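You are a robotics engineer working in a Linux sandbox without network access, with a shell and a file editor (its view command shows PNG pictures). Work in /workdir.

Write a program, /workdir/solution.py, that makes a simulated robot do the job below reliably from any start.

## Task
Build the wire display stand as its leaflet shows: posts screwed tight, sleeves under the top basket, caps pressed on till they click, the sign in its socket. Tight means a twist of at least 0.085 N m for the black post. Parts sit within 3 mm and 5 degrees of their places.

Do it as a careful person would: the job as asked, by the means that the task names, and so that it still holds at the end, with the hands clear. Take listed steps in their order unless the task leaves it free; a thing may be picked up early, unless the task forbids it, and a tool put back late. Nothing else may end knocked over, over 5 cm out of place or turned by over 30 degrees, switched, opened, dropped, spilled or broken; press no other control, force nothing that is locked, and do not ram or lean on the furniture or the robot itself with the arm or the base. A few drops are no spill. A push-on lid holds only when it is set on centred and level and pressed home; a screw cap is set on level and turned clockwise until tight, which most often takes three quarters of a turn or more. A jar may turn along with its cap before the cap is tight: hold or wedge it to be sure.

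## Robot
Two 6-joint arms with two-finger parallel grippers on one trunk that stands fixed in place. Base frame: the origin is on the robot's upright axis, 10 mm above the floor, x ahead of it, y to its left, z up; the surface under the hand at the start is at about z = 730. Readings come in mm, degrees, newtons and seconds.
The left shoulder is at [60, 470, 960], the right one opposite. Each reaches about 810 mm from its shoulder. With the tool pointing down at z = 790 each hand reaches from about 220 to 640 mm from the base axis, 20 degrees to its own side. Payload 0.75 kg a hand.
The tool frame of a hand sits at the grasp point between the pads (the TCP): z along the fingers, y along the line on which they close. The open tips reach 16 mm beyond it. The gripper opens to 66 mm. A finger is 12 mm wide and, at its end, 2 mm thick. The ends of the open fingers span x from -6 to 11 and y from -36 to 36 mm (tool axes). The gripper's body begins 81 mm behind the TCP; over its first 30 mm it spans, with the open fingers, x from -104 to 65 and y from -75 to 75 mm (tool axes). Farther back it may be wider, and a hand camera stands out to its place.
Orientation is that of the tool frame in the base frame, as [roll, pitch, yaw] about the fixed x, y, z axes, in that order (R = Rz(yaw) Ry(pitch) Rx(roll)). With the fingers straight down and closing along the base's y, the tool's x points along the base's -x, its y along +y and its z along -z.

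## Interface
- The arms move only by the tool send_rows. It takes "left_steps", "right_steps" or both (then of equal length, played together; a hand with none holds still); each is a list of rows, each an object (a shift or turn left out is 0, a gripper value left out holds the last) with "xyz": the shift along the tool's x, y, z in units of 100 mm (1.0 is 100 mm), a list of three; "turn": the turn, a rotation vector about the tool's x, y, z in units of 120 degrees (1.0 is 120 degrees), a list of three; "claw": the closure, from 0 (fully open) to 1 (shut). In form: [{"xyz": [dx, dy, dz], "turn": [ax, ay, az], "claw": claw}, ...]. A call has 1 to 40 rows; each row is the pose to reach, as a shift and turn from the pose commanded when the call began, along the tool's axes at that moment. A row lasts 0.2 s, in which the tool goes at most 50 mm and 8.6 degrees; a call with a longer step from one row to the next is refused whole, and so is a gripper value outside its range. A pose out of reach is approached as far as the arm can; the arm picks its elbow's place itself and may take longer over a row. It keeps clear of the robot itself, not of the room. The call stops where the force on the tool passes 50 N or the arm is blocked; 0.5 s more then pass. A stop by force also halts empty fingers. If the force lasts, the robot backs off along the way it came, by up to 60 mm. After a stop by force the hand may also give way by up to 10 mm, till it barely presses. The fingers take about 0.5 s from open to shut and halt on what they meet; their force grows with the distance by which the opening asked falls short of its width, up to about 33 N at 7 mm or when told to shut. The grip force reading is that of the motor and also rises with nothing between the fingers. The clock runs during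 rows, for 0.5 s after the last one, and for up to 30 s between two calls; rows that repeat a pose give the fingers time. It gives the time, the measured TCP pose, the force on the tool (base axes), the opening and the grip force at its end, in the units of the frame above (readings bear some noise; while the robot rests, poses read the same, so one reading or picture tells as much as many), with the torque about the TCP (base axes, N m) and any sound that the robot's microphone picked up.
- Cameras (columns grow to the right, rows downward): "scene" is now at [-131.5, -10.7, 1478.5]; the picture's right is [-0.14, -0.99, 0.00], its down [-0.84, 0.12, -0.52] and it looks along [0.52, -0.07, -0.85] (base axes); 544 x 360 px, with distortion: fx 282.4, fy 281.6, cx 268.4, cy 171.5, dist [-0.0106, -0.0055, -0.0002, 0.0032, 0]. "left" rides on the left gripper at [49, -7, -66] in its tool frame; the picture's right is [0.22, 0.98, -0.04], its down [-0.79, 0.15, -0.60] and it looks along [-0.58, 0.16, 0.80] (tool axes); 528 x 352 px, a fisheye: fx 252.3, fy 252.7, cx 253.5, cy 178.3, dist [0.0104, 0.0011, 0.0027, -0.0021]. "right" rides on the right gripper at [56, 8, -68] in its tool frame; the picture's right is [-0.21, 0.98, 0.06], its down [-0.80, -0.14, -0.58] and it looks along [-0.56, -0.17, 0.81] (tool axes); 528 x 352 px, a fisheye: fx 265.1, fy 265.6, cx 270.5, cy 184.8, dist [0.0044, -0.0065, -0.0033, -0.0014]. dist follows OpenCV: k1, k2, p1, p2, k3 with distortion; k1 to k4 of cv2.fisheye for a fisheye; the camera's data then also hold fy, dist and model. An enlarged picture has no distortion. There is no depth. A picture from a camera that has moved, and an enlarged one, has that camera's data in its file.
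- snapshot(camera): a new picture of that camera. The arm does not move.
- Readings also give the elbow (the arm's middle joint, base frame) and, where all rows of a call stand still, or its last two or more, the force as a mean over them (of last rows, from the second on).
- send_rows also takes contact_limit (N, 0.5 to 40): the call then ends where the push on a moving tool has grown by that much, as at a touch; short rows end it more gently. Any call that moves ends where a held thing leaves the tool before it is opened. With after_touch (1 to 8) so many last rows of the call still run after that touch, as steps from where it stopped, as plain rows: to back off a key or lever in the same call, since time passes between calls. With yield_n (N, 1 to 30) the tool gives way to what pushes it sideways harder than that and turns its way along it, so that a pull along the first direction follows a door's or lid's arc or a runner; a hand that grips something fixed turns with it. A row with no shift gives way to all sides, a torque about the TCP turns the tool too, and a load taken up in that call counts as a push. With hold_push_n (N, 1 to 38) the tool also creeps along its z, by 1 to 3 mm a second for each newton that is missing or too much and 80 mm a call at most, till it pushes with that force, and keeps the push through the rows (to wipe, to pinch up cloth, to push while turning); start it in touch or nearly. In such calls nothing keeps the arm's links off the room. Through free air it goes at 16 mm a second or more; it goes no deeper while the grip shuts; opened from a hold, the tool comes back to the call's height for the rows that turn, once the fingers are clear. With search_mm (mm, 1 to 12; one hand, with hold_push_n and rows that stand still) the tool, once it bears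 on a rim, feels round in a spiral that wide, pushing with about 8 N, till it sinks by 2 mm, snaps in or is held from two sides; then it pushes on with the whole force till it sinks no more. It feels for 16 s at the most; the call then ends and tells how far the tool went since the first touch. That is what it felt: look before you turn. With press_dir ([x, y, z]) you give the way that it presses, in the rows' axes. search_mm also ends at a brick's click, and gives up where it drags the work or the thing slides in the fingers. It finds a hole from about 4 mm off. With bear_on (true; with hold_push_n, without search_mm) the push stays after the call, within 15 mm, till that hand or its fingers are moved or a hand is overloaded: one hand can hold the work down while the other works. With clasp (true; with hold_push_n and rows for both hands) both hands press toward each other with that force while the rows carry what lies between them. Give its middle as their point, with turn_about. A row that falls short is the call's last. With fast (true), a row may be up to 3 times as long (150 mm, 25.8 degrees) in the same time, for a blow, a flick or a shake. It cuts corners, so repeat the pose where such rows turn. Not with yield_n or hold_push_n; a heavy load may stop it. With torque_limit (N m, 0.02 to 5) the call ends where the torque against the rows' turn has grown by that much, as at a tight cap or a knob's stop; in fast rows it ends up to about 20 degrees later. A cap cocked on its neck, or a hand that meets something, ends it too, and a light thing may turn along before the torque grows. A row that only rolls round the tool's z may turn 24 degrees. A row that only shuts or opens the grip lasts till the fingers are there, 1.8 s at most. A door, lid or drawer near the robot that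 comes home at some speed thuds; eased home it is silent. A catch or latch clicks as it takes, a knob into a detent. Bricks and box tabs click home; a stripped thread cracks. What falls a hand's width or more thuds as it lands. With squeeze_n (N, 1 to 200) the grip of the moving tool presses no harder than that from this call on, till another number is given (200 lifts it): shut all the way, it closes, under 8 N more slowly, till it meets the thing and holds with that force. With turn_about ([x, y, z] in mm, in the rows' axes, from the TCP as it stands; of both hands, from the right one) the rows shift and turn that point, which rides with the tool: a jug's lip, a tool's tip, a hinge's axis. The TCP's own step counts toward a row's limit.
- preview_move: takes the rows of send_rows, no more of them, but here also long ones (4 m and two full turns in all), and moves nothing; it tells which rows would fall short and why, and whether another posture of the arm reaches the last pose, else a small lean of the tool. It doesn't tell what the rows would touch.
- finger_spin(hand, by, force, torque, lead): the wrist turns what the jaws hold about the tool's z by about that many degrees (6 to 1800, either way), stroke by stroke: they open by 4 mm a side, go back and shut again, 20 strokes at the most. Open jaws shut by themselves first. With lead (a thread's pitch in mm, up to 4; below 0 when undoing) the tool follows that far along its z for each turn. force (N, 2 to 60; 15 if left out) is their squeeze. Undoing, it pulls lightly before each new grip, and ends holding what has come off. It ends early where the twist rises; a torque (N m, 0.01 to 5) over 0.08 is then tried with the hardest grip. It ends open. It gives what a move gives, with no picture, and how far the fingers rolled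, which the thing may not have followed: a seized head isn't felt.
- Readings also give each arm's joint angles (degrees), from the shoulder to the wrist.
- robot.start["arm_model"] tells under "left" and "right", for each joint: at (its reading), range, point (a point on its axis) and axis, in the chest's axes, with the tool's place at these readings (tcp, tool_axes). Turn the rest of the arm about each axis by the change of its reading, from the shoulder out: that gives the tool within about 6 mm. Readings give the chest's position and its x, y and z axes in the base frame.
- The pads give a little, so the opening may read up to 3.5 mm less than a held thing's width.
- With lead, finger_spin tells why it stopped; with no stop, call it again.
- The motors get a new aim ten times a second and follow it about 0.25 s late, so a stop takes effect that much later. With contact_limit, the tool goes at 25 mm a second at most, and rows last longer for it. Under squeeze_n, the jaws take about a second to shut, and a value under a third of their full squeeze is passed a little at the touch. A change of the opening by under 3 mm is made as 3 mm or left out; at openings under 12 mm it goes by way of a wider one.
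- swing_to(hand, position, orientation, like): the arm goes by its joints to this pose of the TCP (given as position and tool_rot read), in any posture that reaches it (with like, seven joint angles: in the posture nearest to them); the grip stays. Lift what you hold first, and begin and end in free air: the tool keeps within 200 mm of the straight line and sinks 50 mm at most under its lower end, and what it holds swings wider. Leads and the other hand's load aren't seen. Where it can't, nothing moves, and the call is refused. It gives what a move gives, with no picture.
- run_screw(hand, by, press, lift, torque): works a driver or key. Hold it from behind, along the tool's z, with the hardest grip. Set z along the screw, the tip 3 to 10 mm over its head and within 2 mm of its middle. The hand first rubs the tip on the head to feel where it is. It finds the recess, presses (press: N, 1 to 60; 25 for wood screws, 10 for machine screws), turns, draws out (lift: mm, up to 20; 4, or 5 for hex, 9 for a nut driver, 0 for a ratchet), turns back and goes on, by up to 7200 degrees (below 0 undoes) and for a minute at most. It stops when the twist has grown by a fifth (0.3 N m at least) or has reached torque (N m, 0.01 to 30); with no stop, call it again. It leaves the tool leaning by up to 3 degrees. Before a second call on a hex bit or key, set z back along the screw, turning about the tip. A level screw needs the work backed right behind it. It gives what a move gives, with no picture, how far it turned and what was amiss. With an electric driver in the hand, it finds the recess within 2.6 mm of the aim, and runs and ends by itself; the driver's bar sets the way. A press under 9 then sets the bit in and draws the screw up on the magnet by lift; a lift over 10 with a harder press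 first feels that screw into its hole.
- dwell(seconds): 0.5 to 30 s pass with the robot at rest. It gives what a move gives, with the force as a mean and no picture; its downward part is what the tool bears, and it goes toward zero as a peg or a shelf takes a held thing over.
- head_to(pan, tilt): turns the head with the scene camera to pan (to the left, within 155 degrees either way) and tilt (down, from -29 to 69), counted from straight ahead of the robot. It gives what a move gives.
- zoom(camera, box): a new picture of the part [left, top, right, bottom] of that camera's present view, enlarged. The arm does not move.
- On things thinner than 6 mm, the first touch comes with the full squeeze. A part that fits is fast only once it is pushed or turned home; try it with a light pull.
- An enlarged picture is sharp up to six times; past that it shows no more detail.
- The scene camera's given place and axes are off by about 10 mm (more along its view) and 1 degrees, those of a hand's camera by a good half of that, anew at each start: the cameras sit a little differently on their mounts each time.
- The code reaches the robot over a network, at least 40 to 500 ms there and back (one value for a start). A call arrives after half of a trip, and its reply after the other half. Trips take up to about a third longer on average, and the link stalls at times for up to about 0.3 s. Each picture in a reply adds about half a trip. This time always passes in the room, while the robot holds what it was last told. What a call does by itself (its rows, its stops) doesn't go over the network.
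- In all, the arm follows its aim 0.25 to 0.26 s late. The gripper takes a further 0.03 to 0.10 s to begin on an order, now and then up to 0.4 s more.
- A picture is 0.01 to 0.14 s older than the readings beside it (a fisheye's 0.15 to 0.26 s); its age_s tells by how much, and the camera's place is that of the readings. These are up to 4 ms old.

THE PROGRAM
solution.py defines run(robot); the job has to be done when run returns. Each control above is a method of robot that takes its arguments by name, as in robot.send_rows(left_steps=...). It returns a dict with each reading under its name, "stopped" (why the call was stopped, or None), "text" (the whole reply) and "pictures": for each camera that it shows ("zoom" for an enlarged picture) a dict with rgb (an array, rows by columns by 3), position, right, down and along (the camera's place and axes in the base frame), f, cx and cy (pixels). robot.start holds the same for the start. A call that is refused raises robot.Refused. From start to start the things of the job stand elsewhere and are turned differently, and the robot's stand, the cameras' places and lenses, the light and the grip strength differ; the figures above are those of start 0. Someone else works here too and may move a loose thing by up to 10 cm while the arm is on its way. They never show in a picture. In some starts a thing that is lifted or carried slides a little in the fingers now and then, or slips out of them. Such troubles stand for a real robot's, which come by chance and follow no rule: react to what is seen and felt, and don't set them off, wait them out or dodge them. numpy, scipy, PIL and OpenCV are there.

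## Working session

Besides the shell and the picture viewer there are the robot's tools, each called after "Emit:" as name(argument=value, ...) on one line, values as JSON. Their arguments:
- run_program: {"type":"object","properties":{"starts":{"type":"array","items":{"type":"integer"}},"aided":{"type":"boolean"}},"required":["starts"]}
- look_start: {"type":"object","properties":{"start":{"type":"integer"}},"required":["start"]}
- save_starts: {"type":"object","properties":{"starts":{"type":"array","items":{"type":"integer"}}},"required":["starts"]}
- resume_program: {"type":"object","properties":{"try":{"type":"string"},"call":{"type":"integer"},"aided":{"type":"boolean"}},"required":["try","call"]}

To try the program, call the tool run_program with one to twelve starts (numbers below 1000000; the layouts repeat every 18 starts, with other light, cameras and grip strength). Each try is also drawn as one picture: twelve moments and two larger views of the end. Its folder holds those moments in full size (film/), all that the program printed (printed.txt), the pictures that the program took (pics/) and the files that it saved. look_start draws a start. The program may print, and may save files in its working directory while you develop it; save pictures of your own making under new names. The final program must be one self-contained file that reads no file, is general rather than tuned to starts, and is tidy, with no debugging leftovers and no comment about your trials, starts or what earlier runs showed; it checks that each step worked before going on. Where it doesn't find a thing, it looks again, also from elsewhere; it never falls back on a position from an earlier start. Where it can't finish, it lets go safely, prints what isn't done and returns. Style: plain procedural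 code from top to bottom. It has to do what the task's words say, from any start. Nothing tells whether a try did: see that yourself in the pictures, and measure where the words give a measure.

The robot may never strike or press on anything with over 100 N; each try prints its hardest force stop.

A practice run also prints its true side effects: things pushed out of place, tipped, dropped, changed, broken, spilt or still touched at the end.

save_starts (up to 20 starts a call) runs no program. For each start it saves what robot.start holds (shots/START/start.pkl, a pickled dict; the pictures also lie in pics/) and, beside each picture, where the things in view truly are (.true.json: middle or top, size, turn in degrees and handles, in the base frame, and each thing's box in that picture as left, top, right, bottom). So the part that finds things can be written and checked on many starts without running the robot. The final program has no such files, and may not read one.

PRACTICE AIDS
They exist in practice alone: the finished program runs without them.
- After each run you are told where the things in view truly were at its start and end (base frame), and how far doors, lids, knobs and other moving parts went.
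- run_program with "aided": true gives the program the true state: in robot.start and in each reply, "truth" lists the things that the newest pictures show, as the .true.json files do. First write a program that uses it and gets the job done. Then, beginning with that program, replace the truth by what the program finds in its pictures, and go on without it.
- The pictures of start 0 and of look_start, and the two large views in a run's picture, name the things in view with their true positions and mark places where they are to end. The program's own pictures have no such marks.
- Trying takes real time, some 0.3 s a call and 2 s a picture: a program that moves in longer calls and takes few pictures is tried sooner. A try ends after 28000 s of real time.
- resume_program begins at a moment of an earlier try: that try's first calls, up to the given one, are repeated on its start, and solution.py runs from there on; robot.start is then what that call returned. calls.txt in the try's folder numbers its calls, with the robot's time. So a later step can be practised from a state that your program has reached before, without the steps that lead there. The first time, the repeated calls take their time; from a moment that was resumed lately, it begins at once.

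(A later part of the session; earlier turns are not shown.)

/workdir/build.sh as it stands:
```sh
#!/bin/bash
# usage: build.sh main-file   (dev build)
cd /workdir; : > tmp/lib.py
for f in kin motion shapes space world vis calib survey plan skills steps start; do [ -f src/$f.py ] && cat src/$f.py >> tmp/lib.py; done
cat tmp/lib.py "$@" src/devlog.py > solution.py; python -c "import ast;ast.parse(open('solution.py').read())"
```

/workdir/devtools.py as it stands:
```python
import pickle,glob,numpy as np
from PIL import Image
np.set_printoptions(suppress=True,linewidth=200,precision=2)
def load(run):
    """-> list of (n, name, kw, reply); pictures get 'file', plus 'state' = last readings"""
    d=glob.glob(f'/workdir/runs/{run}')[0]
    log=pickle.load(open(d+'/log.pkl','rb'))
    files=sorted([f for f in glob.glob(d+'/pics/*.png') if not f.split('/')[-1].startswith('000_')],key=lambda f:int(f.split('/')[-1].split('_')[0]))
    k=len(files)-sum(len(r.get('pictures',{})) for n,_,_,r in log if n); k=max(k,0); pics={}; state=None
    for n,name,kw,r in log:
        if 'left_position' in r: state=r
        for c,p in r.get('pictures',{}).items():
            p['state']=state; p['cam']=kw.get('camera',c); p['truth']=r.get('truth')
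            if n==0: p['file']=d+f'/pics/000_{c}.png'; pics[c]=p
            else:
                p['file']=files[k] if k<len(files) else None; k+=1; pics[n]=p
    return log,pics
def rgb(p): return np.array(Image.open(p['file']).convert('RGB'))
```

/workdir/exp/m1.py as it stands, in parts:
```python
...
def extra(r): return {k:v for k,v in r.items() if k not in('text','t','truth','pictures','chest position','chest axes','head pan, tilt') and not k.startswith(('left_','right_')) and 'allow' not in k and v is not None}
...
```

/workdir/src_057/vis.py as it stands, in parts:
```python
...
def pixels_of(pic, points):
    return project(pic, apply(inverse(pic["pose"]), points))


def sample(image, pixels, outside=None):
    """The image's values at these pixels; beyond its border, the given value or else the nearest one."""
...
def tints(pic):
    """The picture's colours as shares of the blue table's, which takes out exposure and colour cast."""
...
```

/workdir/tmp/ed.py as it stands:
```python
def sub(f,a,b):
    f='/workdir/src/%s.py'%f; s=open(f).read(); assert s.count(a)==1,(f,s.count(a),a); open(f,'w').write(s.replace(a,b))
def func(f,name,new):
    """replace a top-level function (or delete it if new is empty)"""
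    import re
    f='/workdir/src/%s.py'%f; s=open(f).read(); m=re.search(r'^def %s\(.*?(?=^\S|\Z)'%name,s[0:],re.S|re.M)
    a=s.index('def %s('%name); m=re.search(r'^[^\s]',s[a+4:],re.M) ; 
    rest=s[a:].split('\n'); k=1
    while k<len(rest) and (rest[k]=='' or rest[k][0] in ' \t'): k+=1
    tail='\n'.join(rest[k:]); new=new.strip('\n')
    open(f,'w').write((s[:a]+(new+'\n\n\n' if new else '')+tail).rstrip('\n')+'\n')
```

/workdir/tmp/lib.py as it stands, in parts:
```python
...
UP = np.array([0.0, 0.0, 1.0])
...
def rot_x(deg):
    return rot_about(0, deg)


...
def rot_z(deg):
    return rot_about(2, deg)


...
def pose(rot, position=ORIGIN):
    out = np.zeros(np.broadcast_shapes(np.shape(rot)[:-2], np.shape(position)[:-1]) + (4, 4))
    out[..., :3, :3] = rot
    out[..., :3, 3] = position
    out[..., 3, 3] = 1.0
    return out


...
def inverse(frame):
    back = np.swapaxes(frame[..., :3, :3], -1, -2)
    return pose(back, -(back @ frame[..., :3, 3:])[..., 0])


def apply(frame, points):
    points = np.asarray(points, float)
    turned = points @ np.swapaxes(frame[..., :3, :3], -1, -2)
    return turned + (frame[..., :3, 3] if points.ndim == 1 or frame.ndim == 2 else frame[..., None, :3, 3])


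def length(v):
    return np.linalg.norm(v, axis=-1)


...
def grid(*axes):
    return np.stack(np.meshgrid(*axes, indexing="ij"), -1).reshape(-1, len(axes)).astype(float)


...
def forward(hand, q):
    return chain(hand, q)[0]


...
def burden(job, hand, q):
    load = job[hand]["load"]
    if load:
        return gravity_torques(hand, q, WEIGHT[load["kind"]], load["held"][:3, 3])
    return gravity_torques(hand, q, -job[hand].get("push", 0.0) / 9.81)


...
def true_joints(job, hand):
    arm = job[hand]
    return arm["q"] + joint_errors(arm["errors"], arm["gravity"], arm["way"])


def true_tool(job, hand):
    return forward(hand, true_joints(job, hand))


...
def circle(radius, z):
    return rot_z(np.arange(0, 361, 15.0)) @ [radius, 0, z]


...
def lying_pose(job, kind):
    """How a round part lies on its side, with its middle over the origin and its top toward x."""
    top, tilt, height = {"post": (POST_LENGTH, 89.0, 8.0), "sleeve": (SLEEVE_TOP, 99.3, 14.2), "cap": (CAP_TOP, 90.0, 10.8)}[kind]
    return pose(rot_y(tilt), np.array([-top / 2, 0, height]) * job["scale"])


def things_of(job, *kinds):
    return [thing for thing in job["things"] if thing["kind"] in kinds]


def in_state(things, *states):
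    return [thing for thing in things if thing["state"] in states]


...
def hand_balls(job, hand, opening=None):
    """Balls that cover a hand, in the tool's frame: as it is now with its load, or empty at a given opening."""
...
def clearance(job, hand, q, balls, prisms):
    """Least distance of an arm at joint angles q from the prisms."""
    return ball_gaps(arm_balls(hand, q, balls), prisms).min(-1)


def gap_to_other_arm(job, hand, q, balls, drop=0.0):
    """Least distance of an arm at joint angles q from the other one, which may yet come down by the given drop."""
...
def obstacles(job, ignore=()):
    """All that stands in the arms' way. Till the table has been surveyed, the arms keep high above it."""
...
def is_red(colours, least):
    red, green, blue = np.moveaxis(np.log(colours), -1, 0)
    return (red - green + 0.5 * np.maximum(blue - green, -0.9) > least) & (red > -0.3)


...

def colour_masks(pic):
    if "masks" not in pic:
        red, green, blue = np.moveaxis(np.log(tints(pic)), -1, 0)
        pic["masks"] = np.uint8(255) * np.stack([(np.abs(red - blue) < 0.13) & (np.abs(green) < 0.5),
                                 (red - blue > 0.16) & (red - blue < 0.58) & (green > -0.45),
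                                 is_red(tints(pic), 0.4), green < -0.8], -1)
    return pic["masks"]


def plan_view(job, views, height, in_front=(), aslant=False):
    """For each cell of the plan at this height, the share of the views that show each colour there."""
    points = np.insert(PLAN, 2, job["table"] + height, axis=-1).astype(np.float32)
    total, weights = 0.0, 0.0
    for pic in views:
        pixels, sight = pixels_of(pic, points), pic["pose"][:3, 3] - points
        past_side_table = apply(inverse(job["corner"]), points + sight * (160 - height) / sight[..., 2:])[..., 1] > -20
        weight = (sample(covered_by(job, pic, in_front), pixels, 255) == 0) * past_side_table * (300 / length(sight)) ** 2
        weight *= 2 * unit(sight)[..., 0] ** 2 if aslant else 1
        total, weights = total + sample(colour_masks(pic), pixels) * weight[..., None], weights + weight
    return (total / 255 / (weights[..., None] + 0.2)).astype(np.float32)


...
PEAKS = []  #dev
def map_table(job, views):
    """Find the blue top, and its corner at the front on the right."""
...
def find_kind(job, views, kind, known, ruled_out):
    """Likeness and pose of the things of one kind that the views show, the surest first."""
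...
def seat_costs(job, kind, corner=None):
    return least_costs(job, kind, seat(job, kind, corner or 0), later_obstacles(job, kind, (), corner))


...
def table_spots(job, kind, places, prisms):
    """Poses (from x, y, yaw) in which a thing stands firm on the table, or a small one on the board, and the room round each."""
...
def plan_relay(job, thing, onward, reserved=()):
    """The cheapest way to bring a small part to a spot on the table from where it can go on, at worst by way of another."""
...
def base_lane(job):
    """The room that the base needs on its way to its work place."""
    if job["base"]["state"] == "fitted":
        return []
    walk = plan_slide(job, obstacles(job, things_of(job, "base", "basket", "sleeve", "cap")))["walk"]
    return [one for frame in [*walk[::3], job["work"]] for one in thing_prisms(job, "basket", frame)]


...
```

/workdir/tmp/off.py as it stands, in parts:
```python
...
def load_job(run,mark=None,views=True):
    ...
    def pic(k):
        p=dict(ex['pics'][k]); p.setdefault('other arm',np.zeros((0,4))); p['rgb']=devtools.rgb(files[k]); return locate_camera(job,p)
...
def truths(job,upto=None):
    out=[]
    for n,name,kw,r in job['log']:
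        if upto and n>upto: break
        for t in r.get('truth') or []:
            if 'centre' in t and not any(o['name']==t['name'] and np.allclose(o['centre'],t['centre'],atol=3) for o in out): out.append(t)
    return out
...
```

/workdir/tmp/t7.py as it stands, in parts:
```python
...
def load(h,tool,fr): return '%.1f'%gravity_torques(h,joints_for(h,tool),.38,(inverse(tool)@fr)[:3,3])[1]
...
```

View /workdir/tmp/s.png

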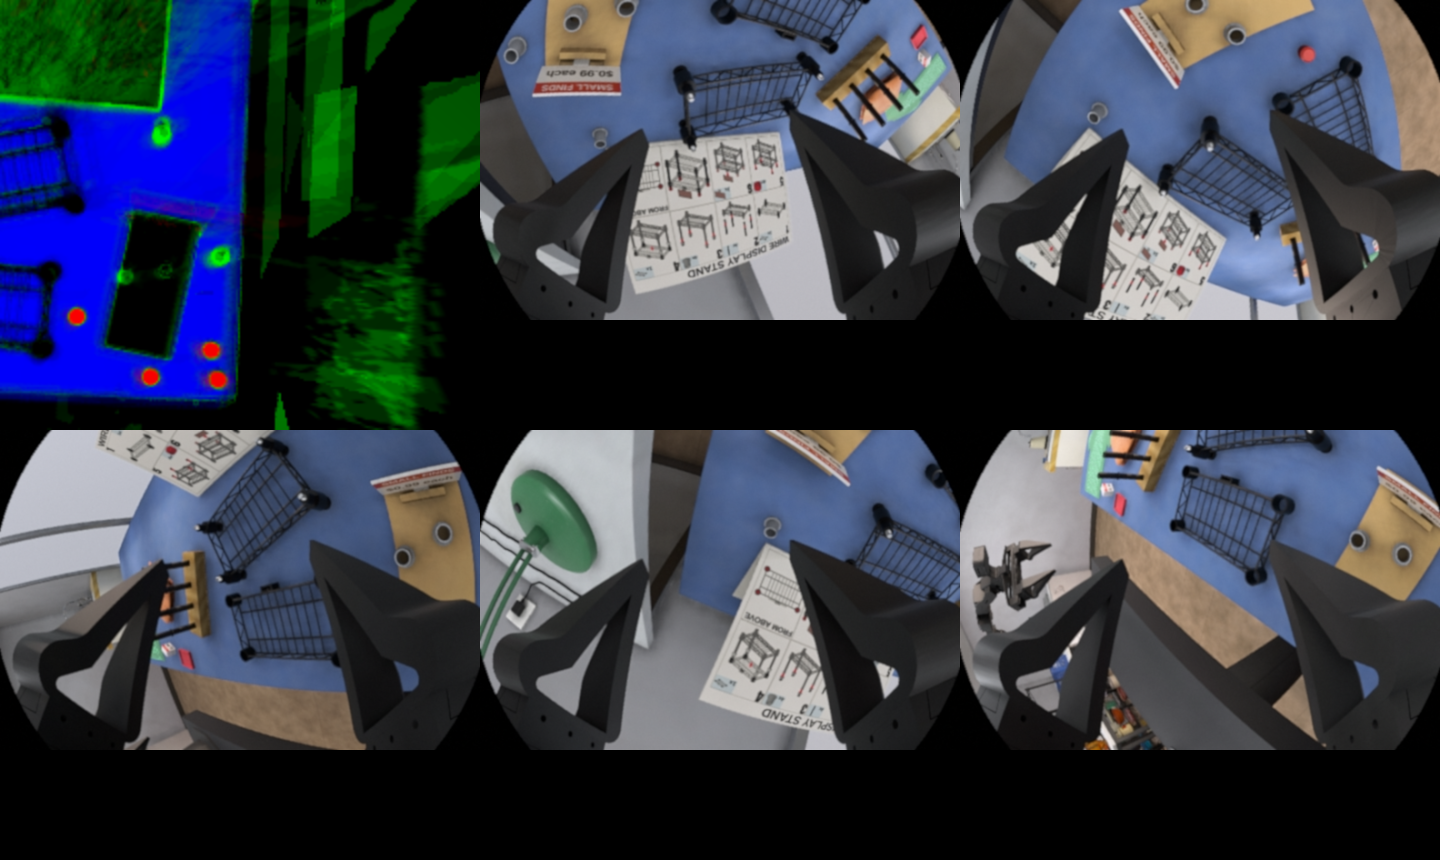

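```bash
cd /workdir/tmp && sed -n '/^def tints/,/^def moved/p' ../src/vis.py; cat > w3.py <<'EOF'
from off import *
import re
out={}
for d in sorted(glob.glob('/workdir/runs/0[456]*_start*')):
    run=d.split('/')[-1]; s=int(run.split('start')[1])
    if s in out or not os.path.exists(d+'/extra.pkl'): continue
    try:
        ex=pickle.load(open(d+'/extra.pkl','rb'))
        if 'cal' not in ex['marks']: continue
        job=load_job(run,'cal',False)
    except Exception as e: continue
    end=int(re.search(r'^(\d+) found sign',open(d+'/notes.txt').read(),re.M).group(1))
    T=truths(job,end)
    if not T: continue
    try: views=[job['pic'](k) for k,p in job['ex']['pics'].items() if p.get('model')=='fisheye' and job['n']<k<=end]
    except Exception as e: continue
    def col(pts):
        v=[]
        for p in views:
            px=pixels_of(p,pts); ok=sample(p['hidden'],px,255)==0
            v.append(np.log(np.maximum(sample(tints(p),px)[ok],1e-3)))
        return np.vstack(v)
    b=[t for t in T if t['name']=='cork parts board'][0]
    B=pose(rot_z(b['turn'] if 'turn' in b else b['yaw']),[*b['centre'][:2],job['table']+4])
    cb=col(apply(B,grid((-25,0,25),(-60,-40,-20),(0,)))); row=[]
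    for t in T:
        if t['name']=='tapered sleeve':
            c=col(circle(6,0)[::3]+t['centre']); on=np.abs(apply(inverse(B),np.array(t['centre']))[:2]/[45,85]).max()<1
            row.append('%s%.2f/%.2f'%('*'*int(on),np.median(c[:,0]-c[:,2]),np.median(c[:,1])))
    out[s]=1
    print(run,'board %.2f %.2f/%.2f'%(np.percentile(cb[:,0]-cb[:,2],30),np.median(cb[:,0]-cb[:,2]),np.median(cb[:,1])),*row,flush=True)
EOF
timeout 570 python w3.py > w3.txt; wc -l w3.txt; sort -k4 w3.txt | sed -n '1,9p'; sort -k4 w3.txt | tail -12
```

```text
def tints(pic):
    """The picture's colours as shares of the blue table's, which takes out exposure and colour cast."""
    if "tints" not in pic:
        colours = cv2.GaussianBlur(pic["rgb"].astype(np.float32), (0, 0), 0.6) + 2
        some = colours[::4, ::4][pic["hidden"][::4, ::4] == 0]
        blue = some[(some[:, 2] > 1.14 * some[:, 0]) & (some[:, 2] > 0.9 * some[:, 1]) & (some[:, 2] > 62)]
        if len(blue) < 0.03 * len(some):
            blue = np.percentile(some, 85, axis=0, keepdims=True) * [0.45, 0.6, 0.8]
        pic["tints"] = colours / np.percentile(blue, 60, axis=0).astype(np.float32)
    return pic["tints"]


def is_red(colours, least):
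    red, green, blue = np.moveaxis(np.log(colours), -1, 0)
    return (red - green + 0.5 * np.maximum(blue - green, -0.9) > least) & (red > -0.3)


# ---------------------------------------------------------------- fitting shapes made of round rods to pictures

def moved(frame, rods):
118 w3.txt
058_start206 board 0.78 0.79/0.21 0.29/-0.10 0.28/-0.18 0.28/-0.04 0.29/0.07
057_start184 board 0.80 0.81/0.23 0.26/-0.08 0.30/-0.03 0.30/-0.05 0.29/-0.15
042_start86 board 0.78 0.81/0.23 0.26/-0.10 0.25/0.03 0.28/-0.09 0.26/-0.52
048_start165 board 0.80 0.81/0.28 0.30/-0.04 0.27/-0.61 0.30/0.09 0.30/-0.30
055_start196 board 0.81 0.82/0.35 0.27/-0.09 0.28/0.07 0.34/-0.10 0.25/-0.67
045_start118 board 0.82 0.83/0.22 0.23/0.05 0.24/-0.04 0.23/-0.59 *0.34/0.00
055_start194 board 0.82 0.83/0.52 0.26/-0.10 0.28/-0.37 0.27/-0.44 0.26/-0.01
049_start170 board 0.84 0.85/0.21 0.30/-0.28 0.26/-0.78 0.28/-0.28 0.30/-0.26
043_start98 board 0.84 0.85/0.37 0.32/-0.18 0.30/-0.75 0.32/-0.18 0.31/-0.13
055_start187 board 1.16 1.17/0.17 0.42/-0.26 0.44/-0.10 *0.51/-0.25 0.47/-0.39
044_start108 board 1.18 1.19/0.38 0.42/-0.49 0.43/-0.12 0.41/-0.09 0.42/-0.23
048_start167 board 1.18 1.19/0.39 0.46/0.11 0.44/0.04 0.43/-0.06 0.46/0.21
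055_start181 board 1.22 1.22/0.23 0.45/0.06 0.44/0.08 0.43/-0.00 0.48/-0.08
049_start176 board 1.21 1.22/0.29 0.42/-0.02 0.42/0.03 0.45/0.19 0.43/-0.01
057_start185 board 1.22 1.23/0.21 0.35/-0.18 0.34/-0.06 0.35/-0.12 0.36/-0.36
058_start200 board 1.22 1.23/0.29 0.47/0.16 0.48/0.08 0.35/-0.79 0.42/-0.20
045_start119 board 1.22 1.23/0.38 0.50/-0.32 0.52/0.14 0.50/0.20 0.52/0.04
058_start202 board 1.23 1.25/0.26 0.43/-0.42 0.46/-0.24 0.45/-0.31 0.44/-0.41
041_start48 board 1.25 1.26/0.45 0.46/-0.01 0.48/0.25 0.53/0.25 0.47/0.29
041_start41 board 1.27 1.29/0.21 0.46/0.08 0.44/0.14 0.40/-0.07 0.43/0.14
058_start201 board 1.32 1.33/0.28 0.45/-0.14 0.43/-0.51 0.46/-0.05 0.46/-0.15
```

```bash
cd /workdir/tmp && grep '\*' w3.txt | sort -k4 | awk '{printf "%s %s", substr($1,10), $4; for(i=5;i<=NF;i++) if ($i ~ /\*/) printf " %s",$i; printf " | "}' ; grep 207 w3.txt
```

```text
118 0.83/0.22 *0.34/0.00 | 154 0.86/0.15 *0.44/-0.05 | 97 0.88/0.08 *0.30/-0.19 | 153 0.89/0.18 *0.40/-0.32 *0.38/-0.38 | 190 0.90/0.17 *0.45/-0.12 | 99 0.90/0.38 *0.40/-0.31 *0.40/-0.26 | 205 0.90/0.45 *0.43/0.16 | 171 0.92/0.21 *0.49/-0.16 *0.48/-0.46 | 43 0.93/0.35 *0.41/0.12 | 143 0.97/0.46 *0.51/-0.09 *0.51/0.03 | 189 0.98/0.38 *0.42/-0.21 *0.38/-0.32 | 133 0.98/0.49 *0.40/0.04 | 115 1.01/0.23 *0.40/-0.05 | 100 1.02/0.16 *0.47/-0.15 | 107 1.03/0.33 *0.58/0.15 *0.56/-0.31 | 117 1.03/0.38 *0.57/-0.22 *0.56/-0.40 | 197 1.05/0.37 *0.50/-0.52 *0.45/-0.15 | 179 1.05/0.47 *0.56/0.22 *0.57/0.05 | 45 1.06/0.28 *0.60/-0.33 *0.58/-0.45 | 151 1.09/0.45 *0.55/-0.01 | 172 1.10/0.29 *0.52/-0.37 | 208 1.11/0.20 *0.49/0.00 | 161 1.11/0.49 *0.44/0.37 *0.44/0.42 | 207 1.12/0.44 *0.60/-0.19 *0.61/-0.27 | 169 1.15/0.39 *0.52/0.05 | 135 1.16/0.26 *0.47/-0.05 *0.52/-0.29 | 187 1.17/0.17 *0.51/-0.25 | 060_start207 board 1.11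 1.12/0.44 0.48/-0.05 *0.60/-0.19 0.48/-0.26 *0.61/-0.27
```

```bash
cd /workdir/tmp && cat > e1.py <<'EOF'
from ed import *
func('survey','colour_masks','''
def colour_masks(job, pic):
    """Where a picture is blue, grey, red and dark. Grey things look warmer on the cork board; a second attempt allows for more."""
    if "masks" not in pic:
        red, green, blue = np.moveaxis(np.log(tints(pic)), -1, 0)
        grey = (red - blue > 0.16) & (red - blue < 0.69 + 0.13 * (job["attempt"] % 2)) & (green > -0.45)
        pic["masks"] = np.uint8(255) * np.stack([(np.abs(red - blue) < 0.13) & (np.abs(green) < 0.5), grey,
                                                 is_red(tints(pic), 0.4), green < -0.8], -1)
    return pic["masks"]
''')
sub('survey','sample(colour_masks(pic)','sample(colour_masks(job, pic)')
sub('survey','0.13 * (job["attempt"] % 2)','0.13 * (job["attempt"] % 3 == 2)')
sub('survey','a second attempt allows','a later attempt allows')
EOF
python e1.py; grep -n 'colour_masks' ../src/*.py | cut -c1-60; ../build.sh; cat > w4.py <<'EOF'
from off import *
import re
runs=[l.split()[0] for l in open('w3.txt') if '*' in l or float(l.split()[2])<0.9 or float(l.split()[2])>1.2][int(sys.argv[1])::2]
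for run in runs:
    d='/workdir/runs/'+run
    job=load_job(run,'cal'); job['verbose']=0; job['attempt']=0
    end=int(re.search(r'^(\d+) found sign',open(d+'/notes.txt').read(),re.M).group(1))
    T=truths(job,end)
    views=job['views']+[job['pic'](k) for k,p in job['ex']['pics'].items() if p.get('model')=='fisheye' and job['n']<k<=end]
    map_table(job,views)
    sh,fr=find_kind(job,views,'sign',[],[])[0]; things_of(job,'sign')[0].update(pose=fr,state='loose')
    lib.PEAKS.clear(); P=[]; lib.note=lambda job,*a: P.append(list(a[2]))
    f=find_kind(job,views,'sleeve',[],[])
    c=np.array([t['centre'][:2] for t in T if t['name']=='tapered sleeve'])
    print(run,P[0],' '.join('%.2f:%d'%(s,length(c-fr[:2,3]).min()) for s,fr in f),flush=True)
EOF
(timeout 570 python w4.py 0 > w4a.txt 2>&1 &  timeout 570 python w4.py 1 > w4b.txt 2>&1; wait); cat w4a.txt w4b.txt | cut -c10-
```

```text
../src/survey.py:12:def colour_masks(job, pic):
../src/survey.py:31:        total, weights = total + sample(
 (most recent call last):
workdir/tmp/w4.py", line 11, in <module>
=find_kind(job,views,'sign',[],[])[0]; things_of(job,'sign')[0].update(pose=fr,state='loose')
 ~~~~~~~~~^^^^^^^^^^^^^^^^^^^^^^^^
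workdir/tmp/lib.py", line 1441, in find_kind
s = {"sign": find_signs, "post": find_posts}[kind](job, views)
workdir/tmp/lib.py", line 1400, in find_signs
rame in find_bands(job, views, 7)[:2] if job["begun"] else ():
                                         ~~~^^^^^^^^^
 'begun'
 (most recent call last):
workdir/tmp/w4.py", line 11, in <module>
=find_kind(job,views,'sign',[],[])[0]; things_of(job,'sign')[0].update(pose=fr,state='loose')
 ~~~~~~~~~^^^^^^^^^^^^^^^^^^^^^^^^
workdir/tmp/lib.py", line 1441, in find_kind
s = {"sign": find_signs, "post": find_posts}[kind](job, views)
workdir/tmp/lib.py", line 1400, in find_signs
rame in find_bands(job, views, 7)[:2] if job["begun"] else ():
                                         ~~~^^^^^^^^^
 'begun'
```

```bash
cd /workdir/tmp && sed -i "s/job\['attempt'\]=0/job['attempt']=0; job['begun']=False/" w4.py; (timeout 570 python w4.py 0 > w4a.txt 2>&1 &  timeout 570 python w4.py 1 > w4b.txt 2>&1; wait); cat w4a.txt w4b.txt | cut -c10- | sed 's/0\././g; s/, / /g'
```

```text
 (most recent call last):
workdir/tmp/w4.py" line 11 in <module>
=find_kind(job,views,'sign',[],[])[0]; things_of(job,'sign')[0].update(pose=fr,state='loose')
                                       ~~~~~~~~~~~~~~~~~~~~~^^^
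r: list index out of range
 (most recent call last):
workdir/tmp/w4.py" line 11 in <module>
=find_kind(job,views,'sign',[],[])[0]; things_of(job,'sign')[0].update(pose=fr,state='loose')
                                       ~~~~~~~~~~~~~~~~~~~~~^^^
r: list index out of range
```

```bash
cd /workdir/tmp && sed -i "s/job\['begun'\]=False/job['begun']=False; job['things']=things_of(job,'base','basket')+[dict(kind='sign',state='lost',pose=np.eye(4))]/" w4.py; (timeout 570 python w4.py 0 > w4a.txt 2>&1 &  timeout 570 python w4.py 1 > w4b.txt 2>&1; wait); cat w4a.txt w4b.txt | cut -c10- | sed 's/0\././g; s/, / /g'
```

```text
41 [.76 .74 .69 .65] .77:2 .62:3 .51:5 .60:2
45 [.8 .68 .68 .53] .77:2 .72:2 .67:2 .55:6
51 [.78 .73 .73 .7 .61 .25 .23] .97:5 .86:4 .88:6 .80:7 .38:723
86 [.73 .65 .6 .56 .39 .26] .84:4 .77:8 .74:6 .79:6 .55:720
92 [.48 .44 .31] .94:2 .58:6 .52:4
97 [.81 .55 .49 .4 .39] .78:4 .74:5 .76:4 .56:6 .38:809
99 [.78 .77 .68 .68 .41 .32] .88:2 .90:2 .57:8 .52:5
107 [.75 .66 .66 .48] .97:1 .94:1 .89:1 .76:0
115 [.8 .74 .68 .62 .23 .23 .23 .22] .65:5 .61:7 .68:4 .51:6 .47:809
111 [.77 .77 .59 .51 .29 .24] .94:1 .89:3 .89:2 .77:3
119 [.81 .8 .79 .66 .6 .32 .31 .25] .67:1 .75:2 .49:5 .54:4
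135 [.81 .65 .62 .57 .26 .23] .94:2 .82:3 .53:6 .50:6
151 [.8 .65 .54 .47 .36 .23] .81:7 .77:6 .80:6 .75:5
153 [.8 .73 .57 .56 .25] .98:3 .83:3 .65:5 .66:4
157 [.81 .6 .59 .56] .69:9 .73:7 .73:8 .55:7
161 [.89 .8 .73 .67 .28 .27 .26] .65:3 .59:0 .50:2 .46:6 .33:622
163 [.84 .62 .6 .59 .34 .22] .92:3 .93:4 .90:3 .66:4
168 [.79 .74 .72 .67 .54] .90:3 .94:3 .96:4 .78:7
170 [.73 .7 .65 .58 .48 .29] .91:0 .96:2 .85:0 .78:4 .34:750
172 [.76 .73 .73 .64 .44 .24 .23] .84:3 .77:1 .56:6 .56:7 .44:703
176 [.85 .81 .63 .61 .44 .34 .23] .91:5 .55:13 .52:12 .31:9
187 [.84 .68 .5 .42 .35] .95:5 .83:5 .68:4 .57:6 .51:808
194 [.7 .7 .46 .44 .31 .24] .97:7 .90:7 .86:8 .87:4 .40:720
205 [.79 .77 .69 .61 .24] .87:5 .79:5 .62:6 .68:4
184 [.77 .67 .61 .46 .42 .36 .23] .87:5 .67:6 .72:3 .58:6 .58:866 .38:852
189 [.8 .62 .61 .48] .84:2 .75:2 .77:3 .61:5
200 [.74 .69 .61 .55 .36] .74:4 .59:3 .59:3 .46:1
202 [.78 .57 .54 .44 .33 .33 .27 .24] .93:5 .90:4 .77:7 .84:1 .51:864 .44:852
207 [.78 .64 .63 .62 .23] .71:3 .69:4 .66:2 .67:3
209 [.81 .77 .76 .71 .35 .33 .25 .22] .72:0 .76:1 .64:5 .62:4
43 [.79 .72 .62 .53 .4 .39 .33 .25] .90:7 .93:5 .80:4 .71:5 .42:809
48 [.82 .81 .74 .67 .27] .76:8 .77:10 .79:7 .63:3
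80 [.73 .71 .7 .56 .31] .89:2 .71:2 .73:2 .64:3
100 [.78 .76 .75 .71 .38 .36 .27 .25] .75:2 .65:6 .68:5 .61:1
96 [.82 .74 .68 .56 .33 .24 .23] .89:6 .91:2 .83:2 .92:1 .37:778
98 [.73 .68 .66 .57 .36 .32 .26] .90:0 .84:1 .84:2 .55:5 .46:748
102 [.76 .75 .65 .52 .3 .24] .91:8 .87:8 .87:8 .60:1
109 [.83 .7 .7 .65 .24 .23] .94:3 .97:3 .93:4 .55:3
117 [.79 .69 .63 .57 .22] .96:1 .96:1 .96:3 .80:5
118 [.81 .75 .7 .66 .31 .3] .86:2 .92:2 .89:2 .89:3 .38:705 .31:16
133 [.8 .71 .68 .61 .32] .79:5 .75:5 .64:7 .72:4
143 [.65 .59 .52 .5 .28 .27] .74:1 .68:0 .66:0 .55:0
152 [.72 .71 .68 .64 .31 .31 .22] .70:2 .56:5 .46:2 .44:2
154 [.75 .73 .71 .67 .37 .3 .28 .27] .63:3 .56:5 .59:3 .60:5 .31:852
159 [.74 .73 .73 .7 .25 .24] .92:4 .90:5 .92:4 .86:5 .39:722
162 [.79 .74 .5 .43 .25 .24] .82:4 .77:4 .62:3 .44:2
165 [.75 .73 .71 .59 .27] .95:0 .97:1 .81:2 .85:3
169 [.8 .68 .64 .63] .79:5 .70:6 .75:5 .57:6
171 [.79 .68 .65 .62] .94:2 .94:3 .81:4 .68:6
175 [.78 .6 .54 .47 .41 .25] .83:7 .81:8 .70:7 .71:7
181 [.83 .81 .65 .65 .51 .38 .28] .82:3 .82:2 .59:4 .53:3
190 [.81 .8 .73 .67 .28 .27 .24] .59:1 .50:6 .52:7 .50:5 .31:704
196 [.74 .7 .59 .53 .4 .37 .24] .86:1 .81:0 .83:0 .67:3
179 [.8 .75 .71 .64 .27 .26 .24] .61:0 .66:1 .52:1 .51:2
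185 [.76 .69 .51 .5 .28 .26] .86:1 .73:0 .70:3 .70:2
197 [.7 .65 .63 .39] 1.00:0 .97:1 .92:1 .85:1
201 [.77 .75 .75 .67] .92:4 .97:2 .86:1 .82:3
206 [.74 .74 .69 .51 .37 .35 .28 .26] .76:1 .85:2 .72:2 .62:4 .48:910 .42:835 .33:750
208 [.69 .68 .67 .52 .39 .31 .23] .88:0 .91:1 .84:1 .74:1 .51:707
```

```bash
cd /workdir/tmp && grep -E 'start(92|176) ' w3.txt; for r in $(grep -E 'start(92|176) ' w3.txt | cut -d' ' -f1); do grep -E 'cal |found sleeve|identify sleeve|TROUBLE' ../runs/$r/notes.txt | cut -c1-190| head -12; done; grep -B4 -A3 'clear way' ../runs/060_start199/notes.txt | grep -v '  fit' | cut -c1-200; sed -n '/GO/,$p' ../runs/060_start184/notes.txt | grep -E 'relay|TROUBLE' | head -5 | cut -c1-200; for s in 201 202 209; do sed -n '/GO/,$p' ../runs/060_start$s/notes.txt | grep -B5 'TROUBLE' | cut -c1-200;  sed -n '/GO/,$p' ../runs/060_start$s/notes.txt | grep -m1 'identify'; done
```

```text
043_start92 board 0.88 0.89/0.47 0.30/-0.01 0.04/-0.55 0.04/-0.98 0.20/-0.27
049_start176 board 1.21 1.22/0.29 0.42/-0.02 0.42/0.03 0.45/0.19 0.43/-0.01
57 cal left 12 14 [0.08 0.14 0.04 0.34 0.18 0.31] [ 0.   -0.04 -0.07 -0.71 -1.64  0.  ]
104 cal right 10 13 [0.12 0.11 0.04 0.26 0.27 0.6 ] [ 0.18  0.18  0.24 -1.5  -0.71 -2.07]
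142 found sleeve [0.5, 0.48, 0.44, 0.44, 0.24] [0.76 0.95 0.71 0.51 0.23]
152 identify sleeve [0.97 0.31 0.08 0.17 0.16 0.15 0.19 0.19 0.12 0.06 0.15 0.2  0.21 0.12] [ 424.68 -176.48  734.68] 1.20
180 TROUBLE park_basket > relay > put <run_path>.Trouble: the basket does not stand where it was put
370 TROUBLE slide_base > drag_base <run_path>.Trouble: the base is not where it was slid to
49 cal left 10 18 [0.21 0.36 0.2  1.45 0.59 0.62] [-0.01  0.02  0.34  1.3   2.21  2.99]
102 cal right 10 18 [0.19 0.64 0.4  0.78 0.23 0.62] [-0.17 -0.06  0.5   2.19 -0.4   1.73]
139 found sleeve [0.85, 0.81, 0.63, 0.61, 0.53, 0.4, 0.38] [0.55 0.52 0.88 0.22 0.   0.   0.32]
158 identify sleeve [0.97 0.42 0.11 0.19 0.26 0.32 0.23 0.21 0.11 0.21 0.24 0.21 0.28 0.21] [ 676.08 -172.49  742.91] 0.21
169 identify sleeve [1.01 0.5  0.17 0.19 0.24 0.19 0.18 0.12 0.15 0.18 0.21 0.18 0.13 0.15] [ 534.07 -246.12  743.92] 0.34
177 identify sleeve [ 1.    0.45  0.07  0.07  0.06  0.08  0.05 -0.    0.23  0.12  0.2   0.09  0.19  0.15] [ 533.47 -246.23  743.69] 0.32
925 TROUBLE fit_part > fetch > take > take_hold > close_in <run_path>.Trouble: the sleeve is not where it was
950 identify sleeve [ 0.02 -0.02 -0.   -0.   -0.   -0.   -0.   -0.   -0.   -0.   -0.   -0.   -0.   -0.  ] [ 534.7  -246.27  742.99] 0.32
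1003 found sleeve [0.84, 0.7, 0.6, 0.41, 0.35, 0.31, 0.28, 0.28] [0.47 0.53 0.48 0.51 0.41 0.11 0.24 0.22 0.   0.  ]
1014 identify sleeve [0.98 0.36 0.21 0.21 0.27 0.2  0.29 0.31 0.2  0.23 0.2  0.2  0.19 0.23] [ 610.78 -206.75  744.06] 0.31
1399 grip right sign 2.60 [-0.59  0.   -0.81]
1401 MARK has-sign0
1401 pass sign 14.53
1410 MARK route-1410
1410 TROUBLE fit_part > pass_on > close_in > come_above > travel > route <run_path>.Trouble: the left arm finds no clear way
1420 shelf base 0.65 [ 0.84 -0.23 -0.42  0.12 -0.2   0.05]
1421 pass sign 14.50
277 relay sleeve left 4.91 98.88 [424.43 137.75] 0.00 [332. 258.]
304 TROUBLE slide_base > move_parts > relay <run_path>.Trouble: no hand can move the cap as it has to
323 TROUBLE slide_base > move_parts > relay <run_path>.Trouble: no hand can move the cap as it has to
342 TROUBLE slide_base > move_parts > relay <run_path>.Trouble: no hand can move the cap as it has to
361 TROUBLE slide_base > move_parts > relay <run_path>.Trouble: no hand can move the cap as it has to
1247 pressed [0.29 0.16 0.08]
1247 MARK cap0
1247 fetch cap 3 right 0.70 16.00
1252   fit 1252 cap 0.02 5 [ 0.02  0.03 -0.  ] [-0.44 -0.6   0.  ]
1255   fit 1255 cap 0.05 13 [-0.46 -0.13  0.02] [-1.62  8.38  1.82]
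1255 TROUBLE fit_part > fetch > take > take_hold > close_in <run_path>.Trouble: the cap is not where it was
1278 identify cap [0.02 0.05 0.05 0.16 0.11 0.   0.08 0.   0.06 0.08 0.   0.   0.   0.  ] [532.29 -76.71 745.92] 90.87
812 screwed [0.56 0.71 0.16]
812 MARK post2
812 fetch sleeve 0 right 1.22 0.00
818   fit 818 sleeve 0.07 17 [-2.92 -0.5   0.  ] [-2.2  11.91  1.7 ]
821   fit 821 sleeve 0.09 23 [-1.8  -0.61 -0.  ] [-2.59  8.63  1.57]
821 TROUBLE fit_part > fetch > take > take_hold > close_in <run_path>.Trouble: the sleeve is not where it was
844 identify sleeve [ 0.02  0.05 -0.   -0.   -0.   -0.   -0.    0.1   0.21  0.06 -0.   -0.   -0.   -0.  ] [ 385.91 -286.3   743.79] 85.83
1332 pressed [ 0.84 -0.37  0.16]
1332 MARK cap3
1332 fetch cap 1 left 15.92 35.45
1339   fit 1339 cap 0.00 0 [-0.  0.  0.] [ 0.  0. -0.]
1342   fit 1342 cap 0.02 8 [-0.11 -0.12  0.24] [-2.88  2.19 -0.98]
1342 TROUBLE fit_part > fetch > take > take_hold > close_in <run_path>.Trouble: the cap is not where it was
1358 identify cap [ 0.02 -0.02  0.    0.    0.    0.    0.    0.    0.    0.    0.    0.    0.    0.  ] [373.96 259.2  740.37] 0.00
```

```bash
cd /workdir/tmp && cat > w5.py <<'EOF'
from off import *
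rng=np.random.default_rng(int(sys.argv[1]))
for s in ((202,199,200,201),(203,204,208,209))[int(sys.argv[1])]:
  for m in ('park','basket0'):
    job=load_job('060_start%d'%s,m,False); job['verbose']=0
    cap=in_state(things_of(job,'cap'),'loose')[0]; on=seat_costs(job,'cap',0)
    spots,room=table_spots(job,'cap',grid(np.arange(300,620,14),np.arange(-400,440,14),(0,)),obstacles(job,[cap]))
    out=[]; t=time.time()
    for k,sp in enumerate(rng.permutation(spots[room>4])[:5]):
        cap['pose']=sp@(pose(rot_x(180.),15.3*UP) if k<3 else pose(rot_z(rng.uniform(0,360)))@lying_pose(job,'cap'))
        p=plan_relay(job,cap,on,base_lane(job))
        out.append('%s(%d,%d)%.0f'%('FL'[k>2],*sp[:2,3],p['cost']))
    print(s,m,*out,'%.0fs'%((time.time()-t)/5),flush=True)
EOF
(timeout 570 python w5.py 0 > w4a.txt 2>&1 &  timeout 570 python w5.py 1 > w4b.txt 2>&1; wait); cat w4a.txt w4b.txt; cat > w1.py <<'EOF'
from off import *
job=load_job('060_start199','route-1410',False); hand,goal=job['goal']
q=true_joints(job,hand); print(hand,q,goal)
print(forward(hand,q)[:3,3],forward(hand,goal)[:3,3], true_tool(job,'right')[:3,3])
b=hand_balls(job,hand); P=obstacles(job)
for qq in np.linspace(q,goal,10): print(clearance(job,hand,qq,b,P),gap_to_other_arm(job,hand,qq,b), forward(hand,qq)[:3,3],burden(job,hand,qq)[1])
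EOF
python w1.py
```

```text
202 park F(300,-218)inf F(440,-78)inf F(538,216)inf L(300,76)8 L(300,258)6 4s
202 basket0 F(398,-232)inf F(608,314)inf F(608,300)20 L(482,-204)inf L(608,-316)inf 1s
199 park F(538,-134)inf F(356,132)inf F(482,188)16 L(496,-120)9 L(496,398)8 5s
199 basket0 F(482,-8)inf F(510,-260)inf F(384,202)14 L(566,-106)inf L(608,-8)inf 1s
200 park F(412,286)11 F(426,272)11 F(440,384)11 L(580,272)11 L(468,-78)7 3s
200 basket0 F(454,384)16 F(468,-106)13 F(356,174)15 L(608,286)inf L(454,-92)10 2s
201 park F(440,300)15 F(482,-232)inf F(356,230)12 L(454,188)24 L(538,342)inf 4s
201 basket0 F(356,370)12 F(524,6)14 F(594,-246)inf L(468,-120)10 L(594,-120)10 3s
203 park F(356,202)12 F(412,174)11 F(454,-120)12 L(384,-148)8 L(496,132)7 4s
203 basket0 F(342,-134)inf F(398,202)11 F(328,-176)inf L(594,342)7 L(356,-106)20 1s
204 park F(426,76)inf F(356,-232)inf F(370,216)inf L(538,-246)inf L(384,188)9 4s
204 basket0 F(608,300)inf F(538,-162)inf F(468,384)inf L(552,6)11 L(454,202)11 1s
208 park F(356,314)12 F(328,342)12 F(468,-92)13 L(384,258)7 L(454,-232)33 5s
208 basket0 F(524,-302)inf F(384,286)12 F(524,-50)inf L(510,-78)11 L(482,90)inf 1s
209 park F(496,-316)17 F(328,174)11 F(454,370)12 L(412,328)9 L(482,-176)6 5s
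209 basket0 F(328,6)15 F(496,-92)inf F(342,-260)inf L(440,-120)7 L(538,-106)inf 1s
left [ 29.98 -30.03 130.16   0.03  55.07  -0.03] [ 86.95  53.62  40.6  -51.79 109.83 -70.9 ]
[ 302.95  329.74 1015.49] [234.03 -21.36 957.05] [303.97  19.39 931.21]
167.90068 193.55447387695312 [ 302.95  329.74 1015.49] 1.7883009956851974
142.03835 139.1967010498047 [ 321.58  299.44 1024.75] 2.715816158463618
114.87128 85.20726013183594 [ 337.91  263.94 1029.71] 3.665080010216546
89.707954 35.94682312011719 [ 349.63  223.55 1030.46] 4.610316088097168
73.65217 -4.703865051269531 [ 354.57  179.34 1027.16] 5.525808845062798
74.6804 -62.08881759643555 [ 350.83  133.05 1019.98] 6.3865923984601265
87.856804 -46.99036407470703 [ 337.09   87.02 1009.12] 7.1691246684249155
72.00087 -53.53952217102051 [312.75  44.01 994.83] 7.851928440259911
51.23562 -34.78890800476074 [278.03   6.94 977.38] 8.41618077308797
75.6879 0.42066383361816406 [234.03 -21.36 957.05] 8.846232807761368
```

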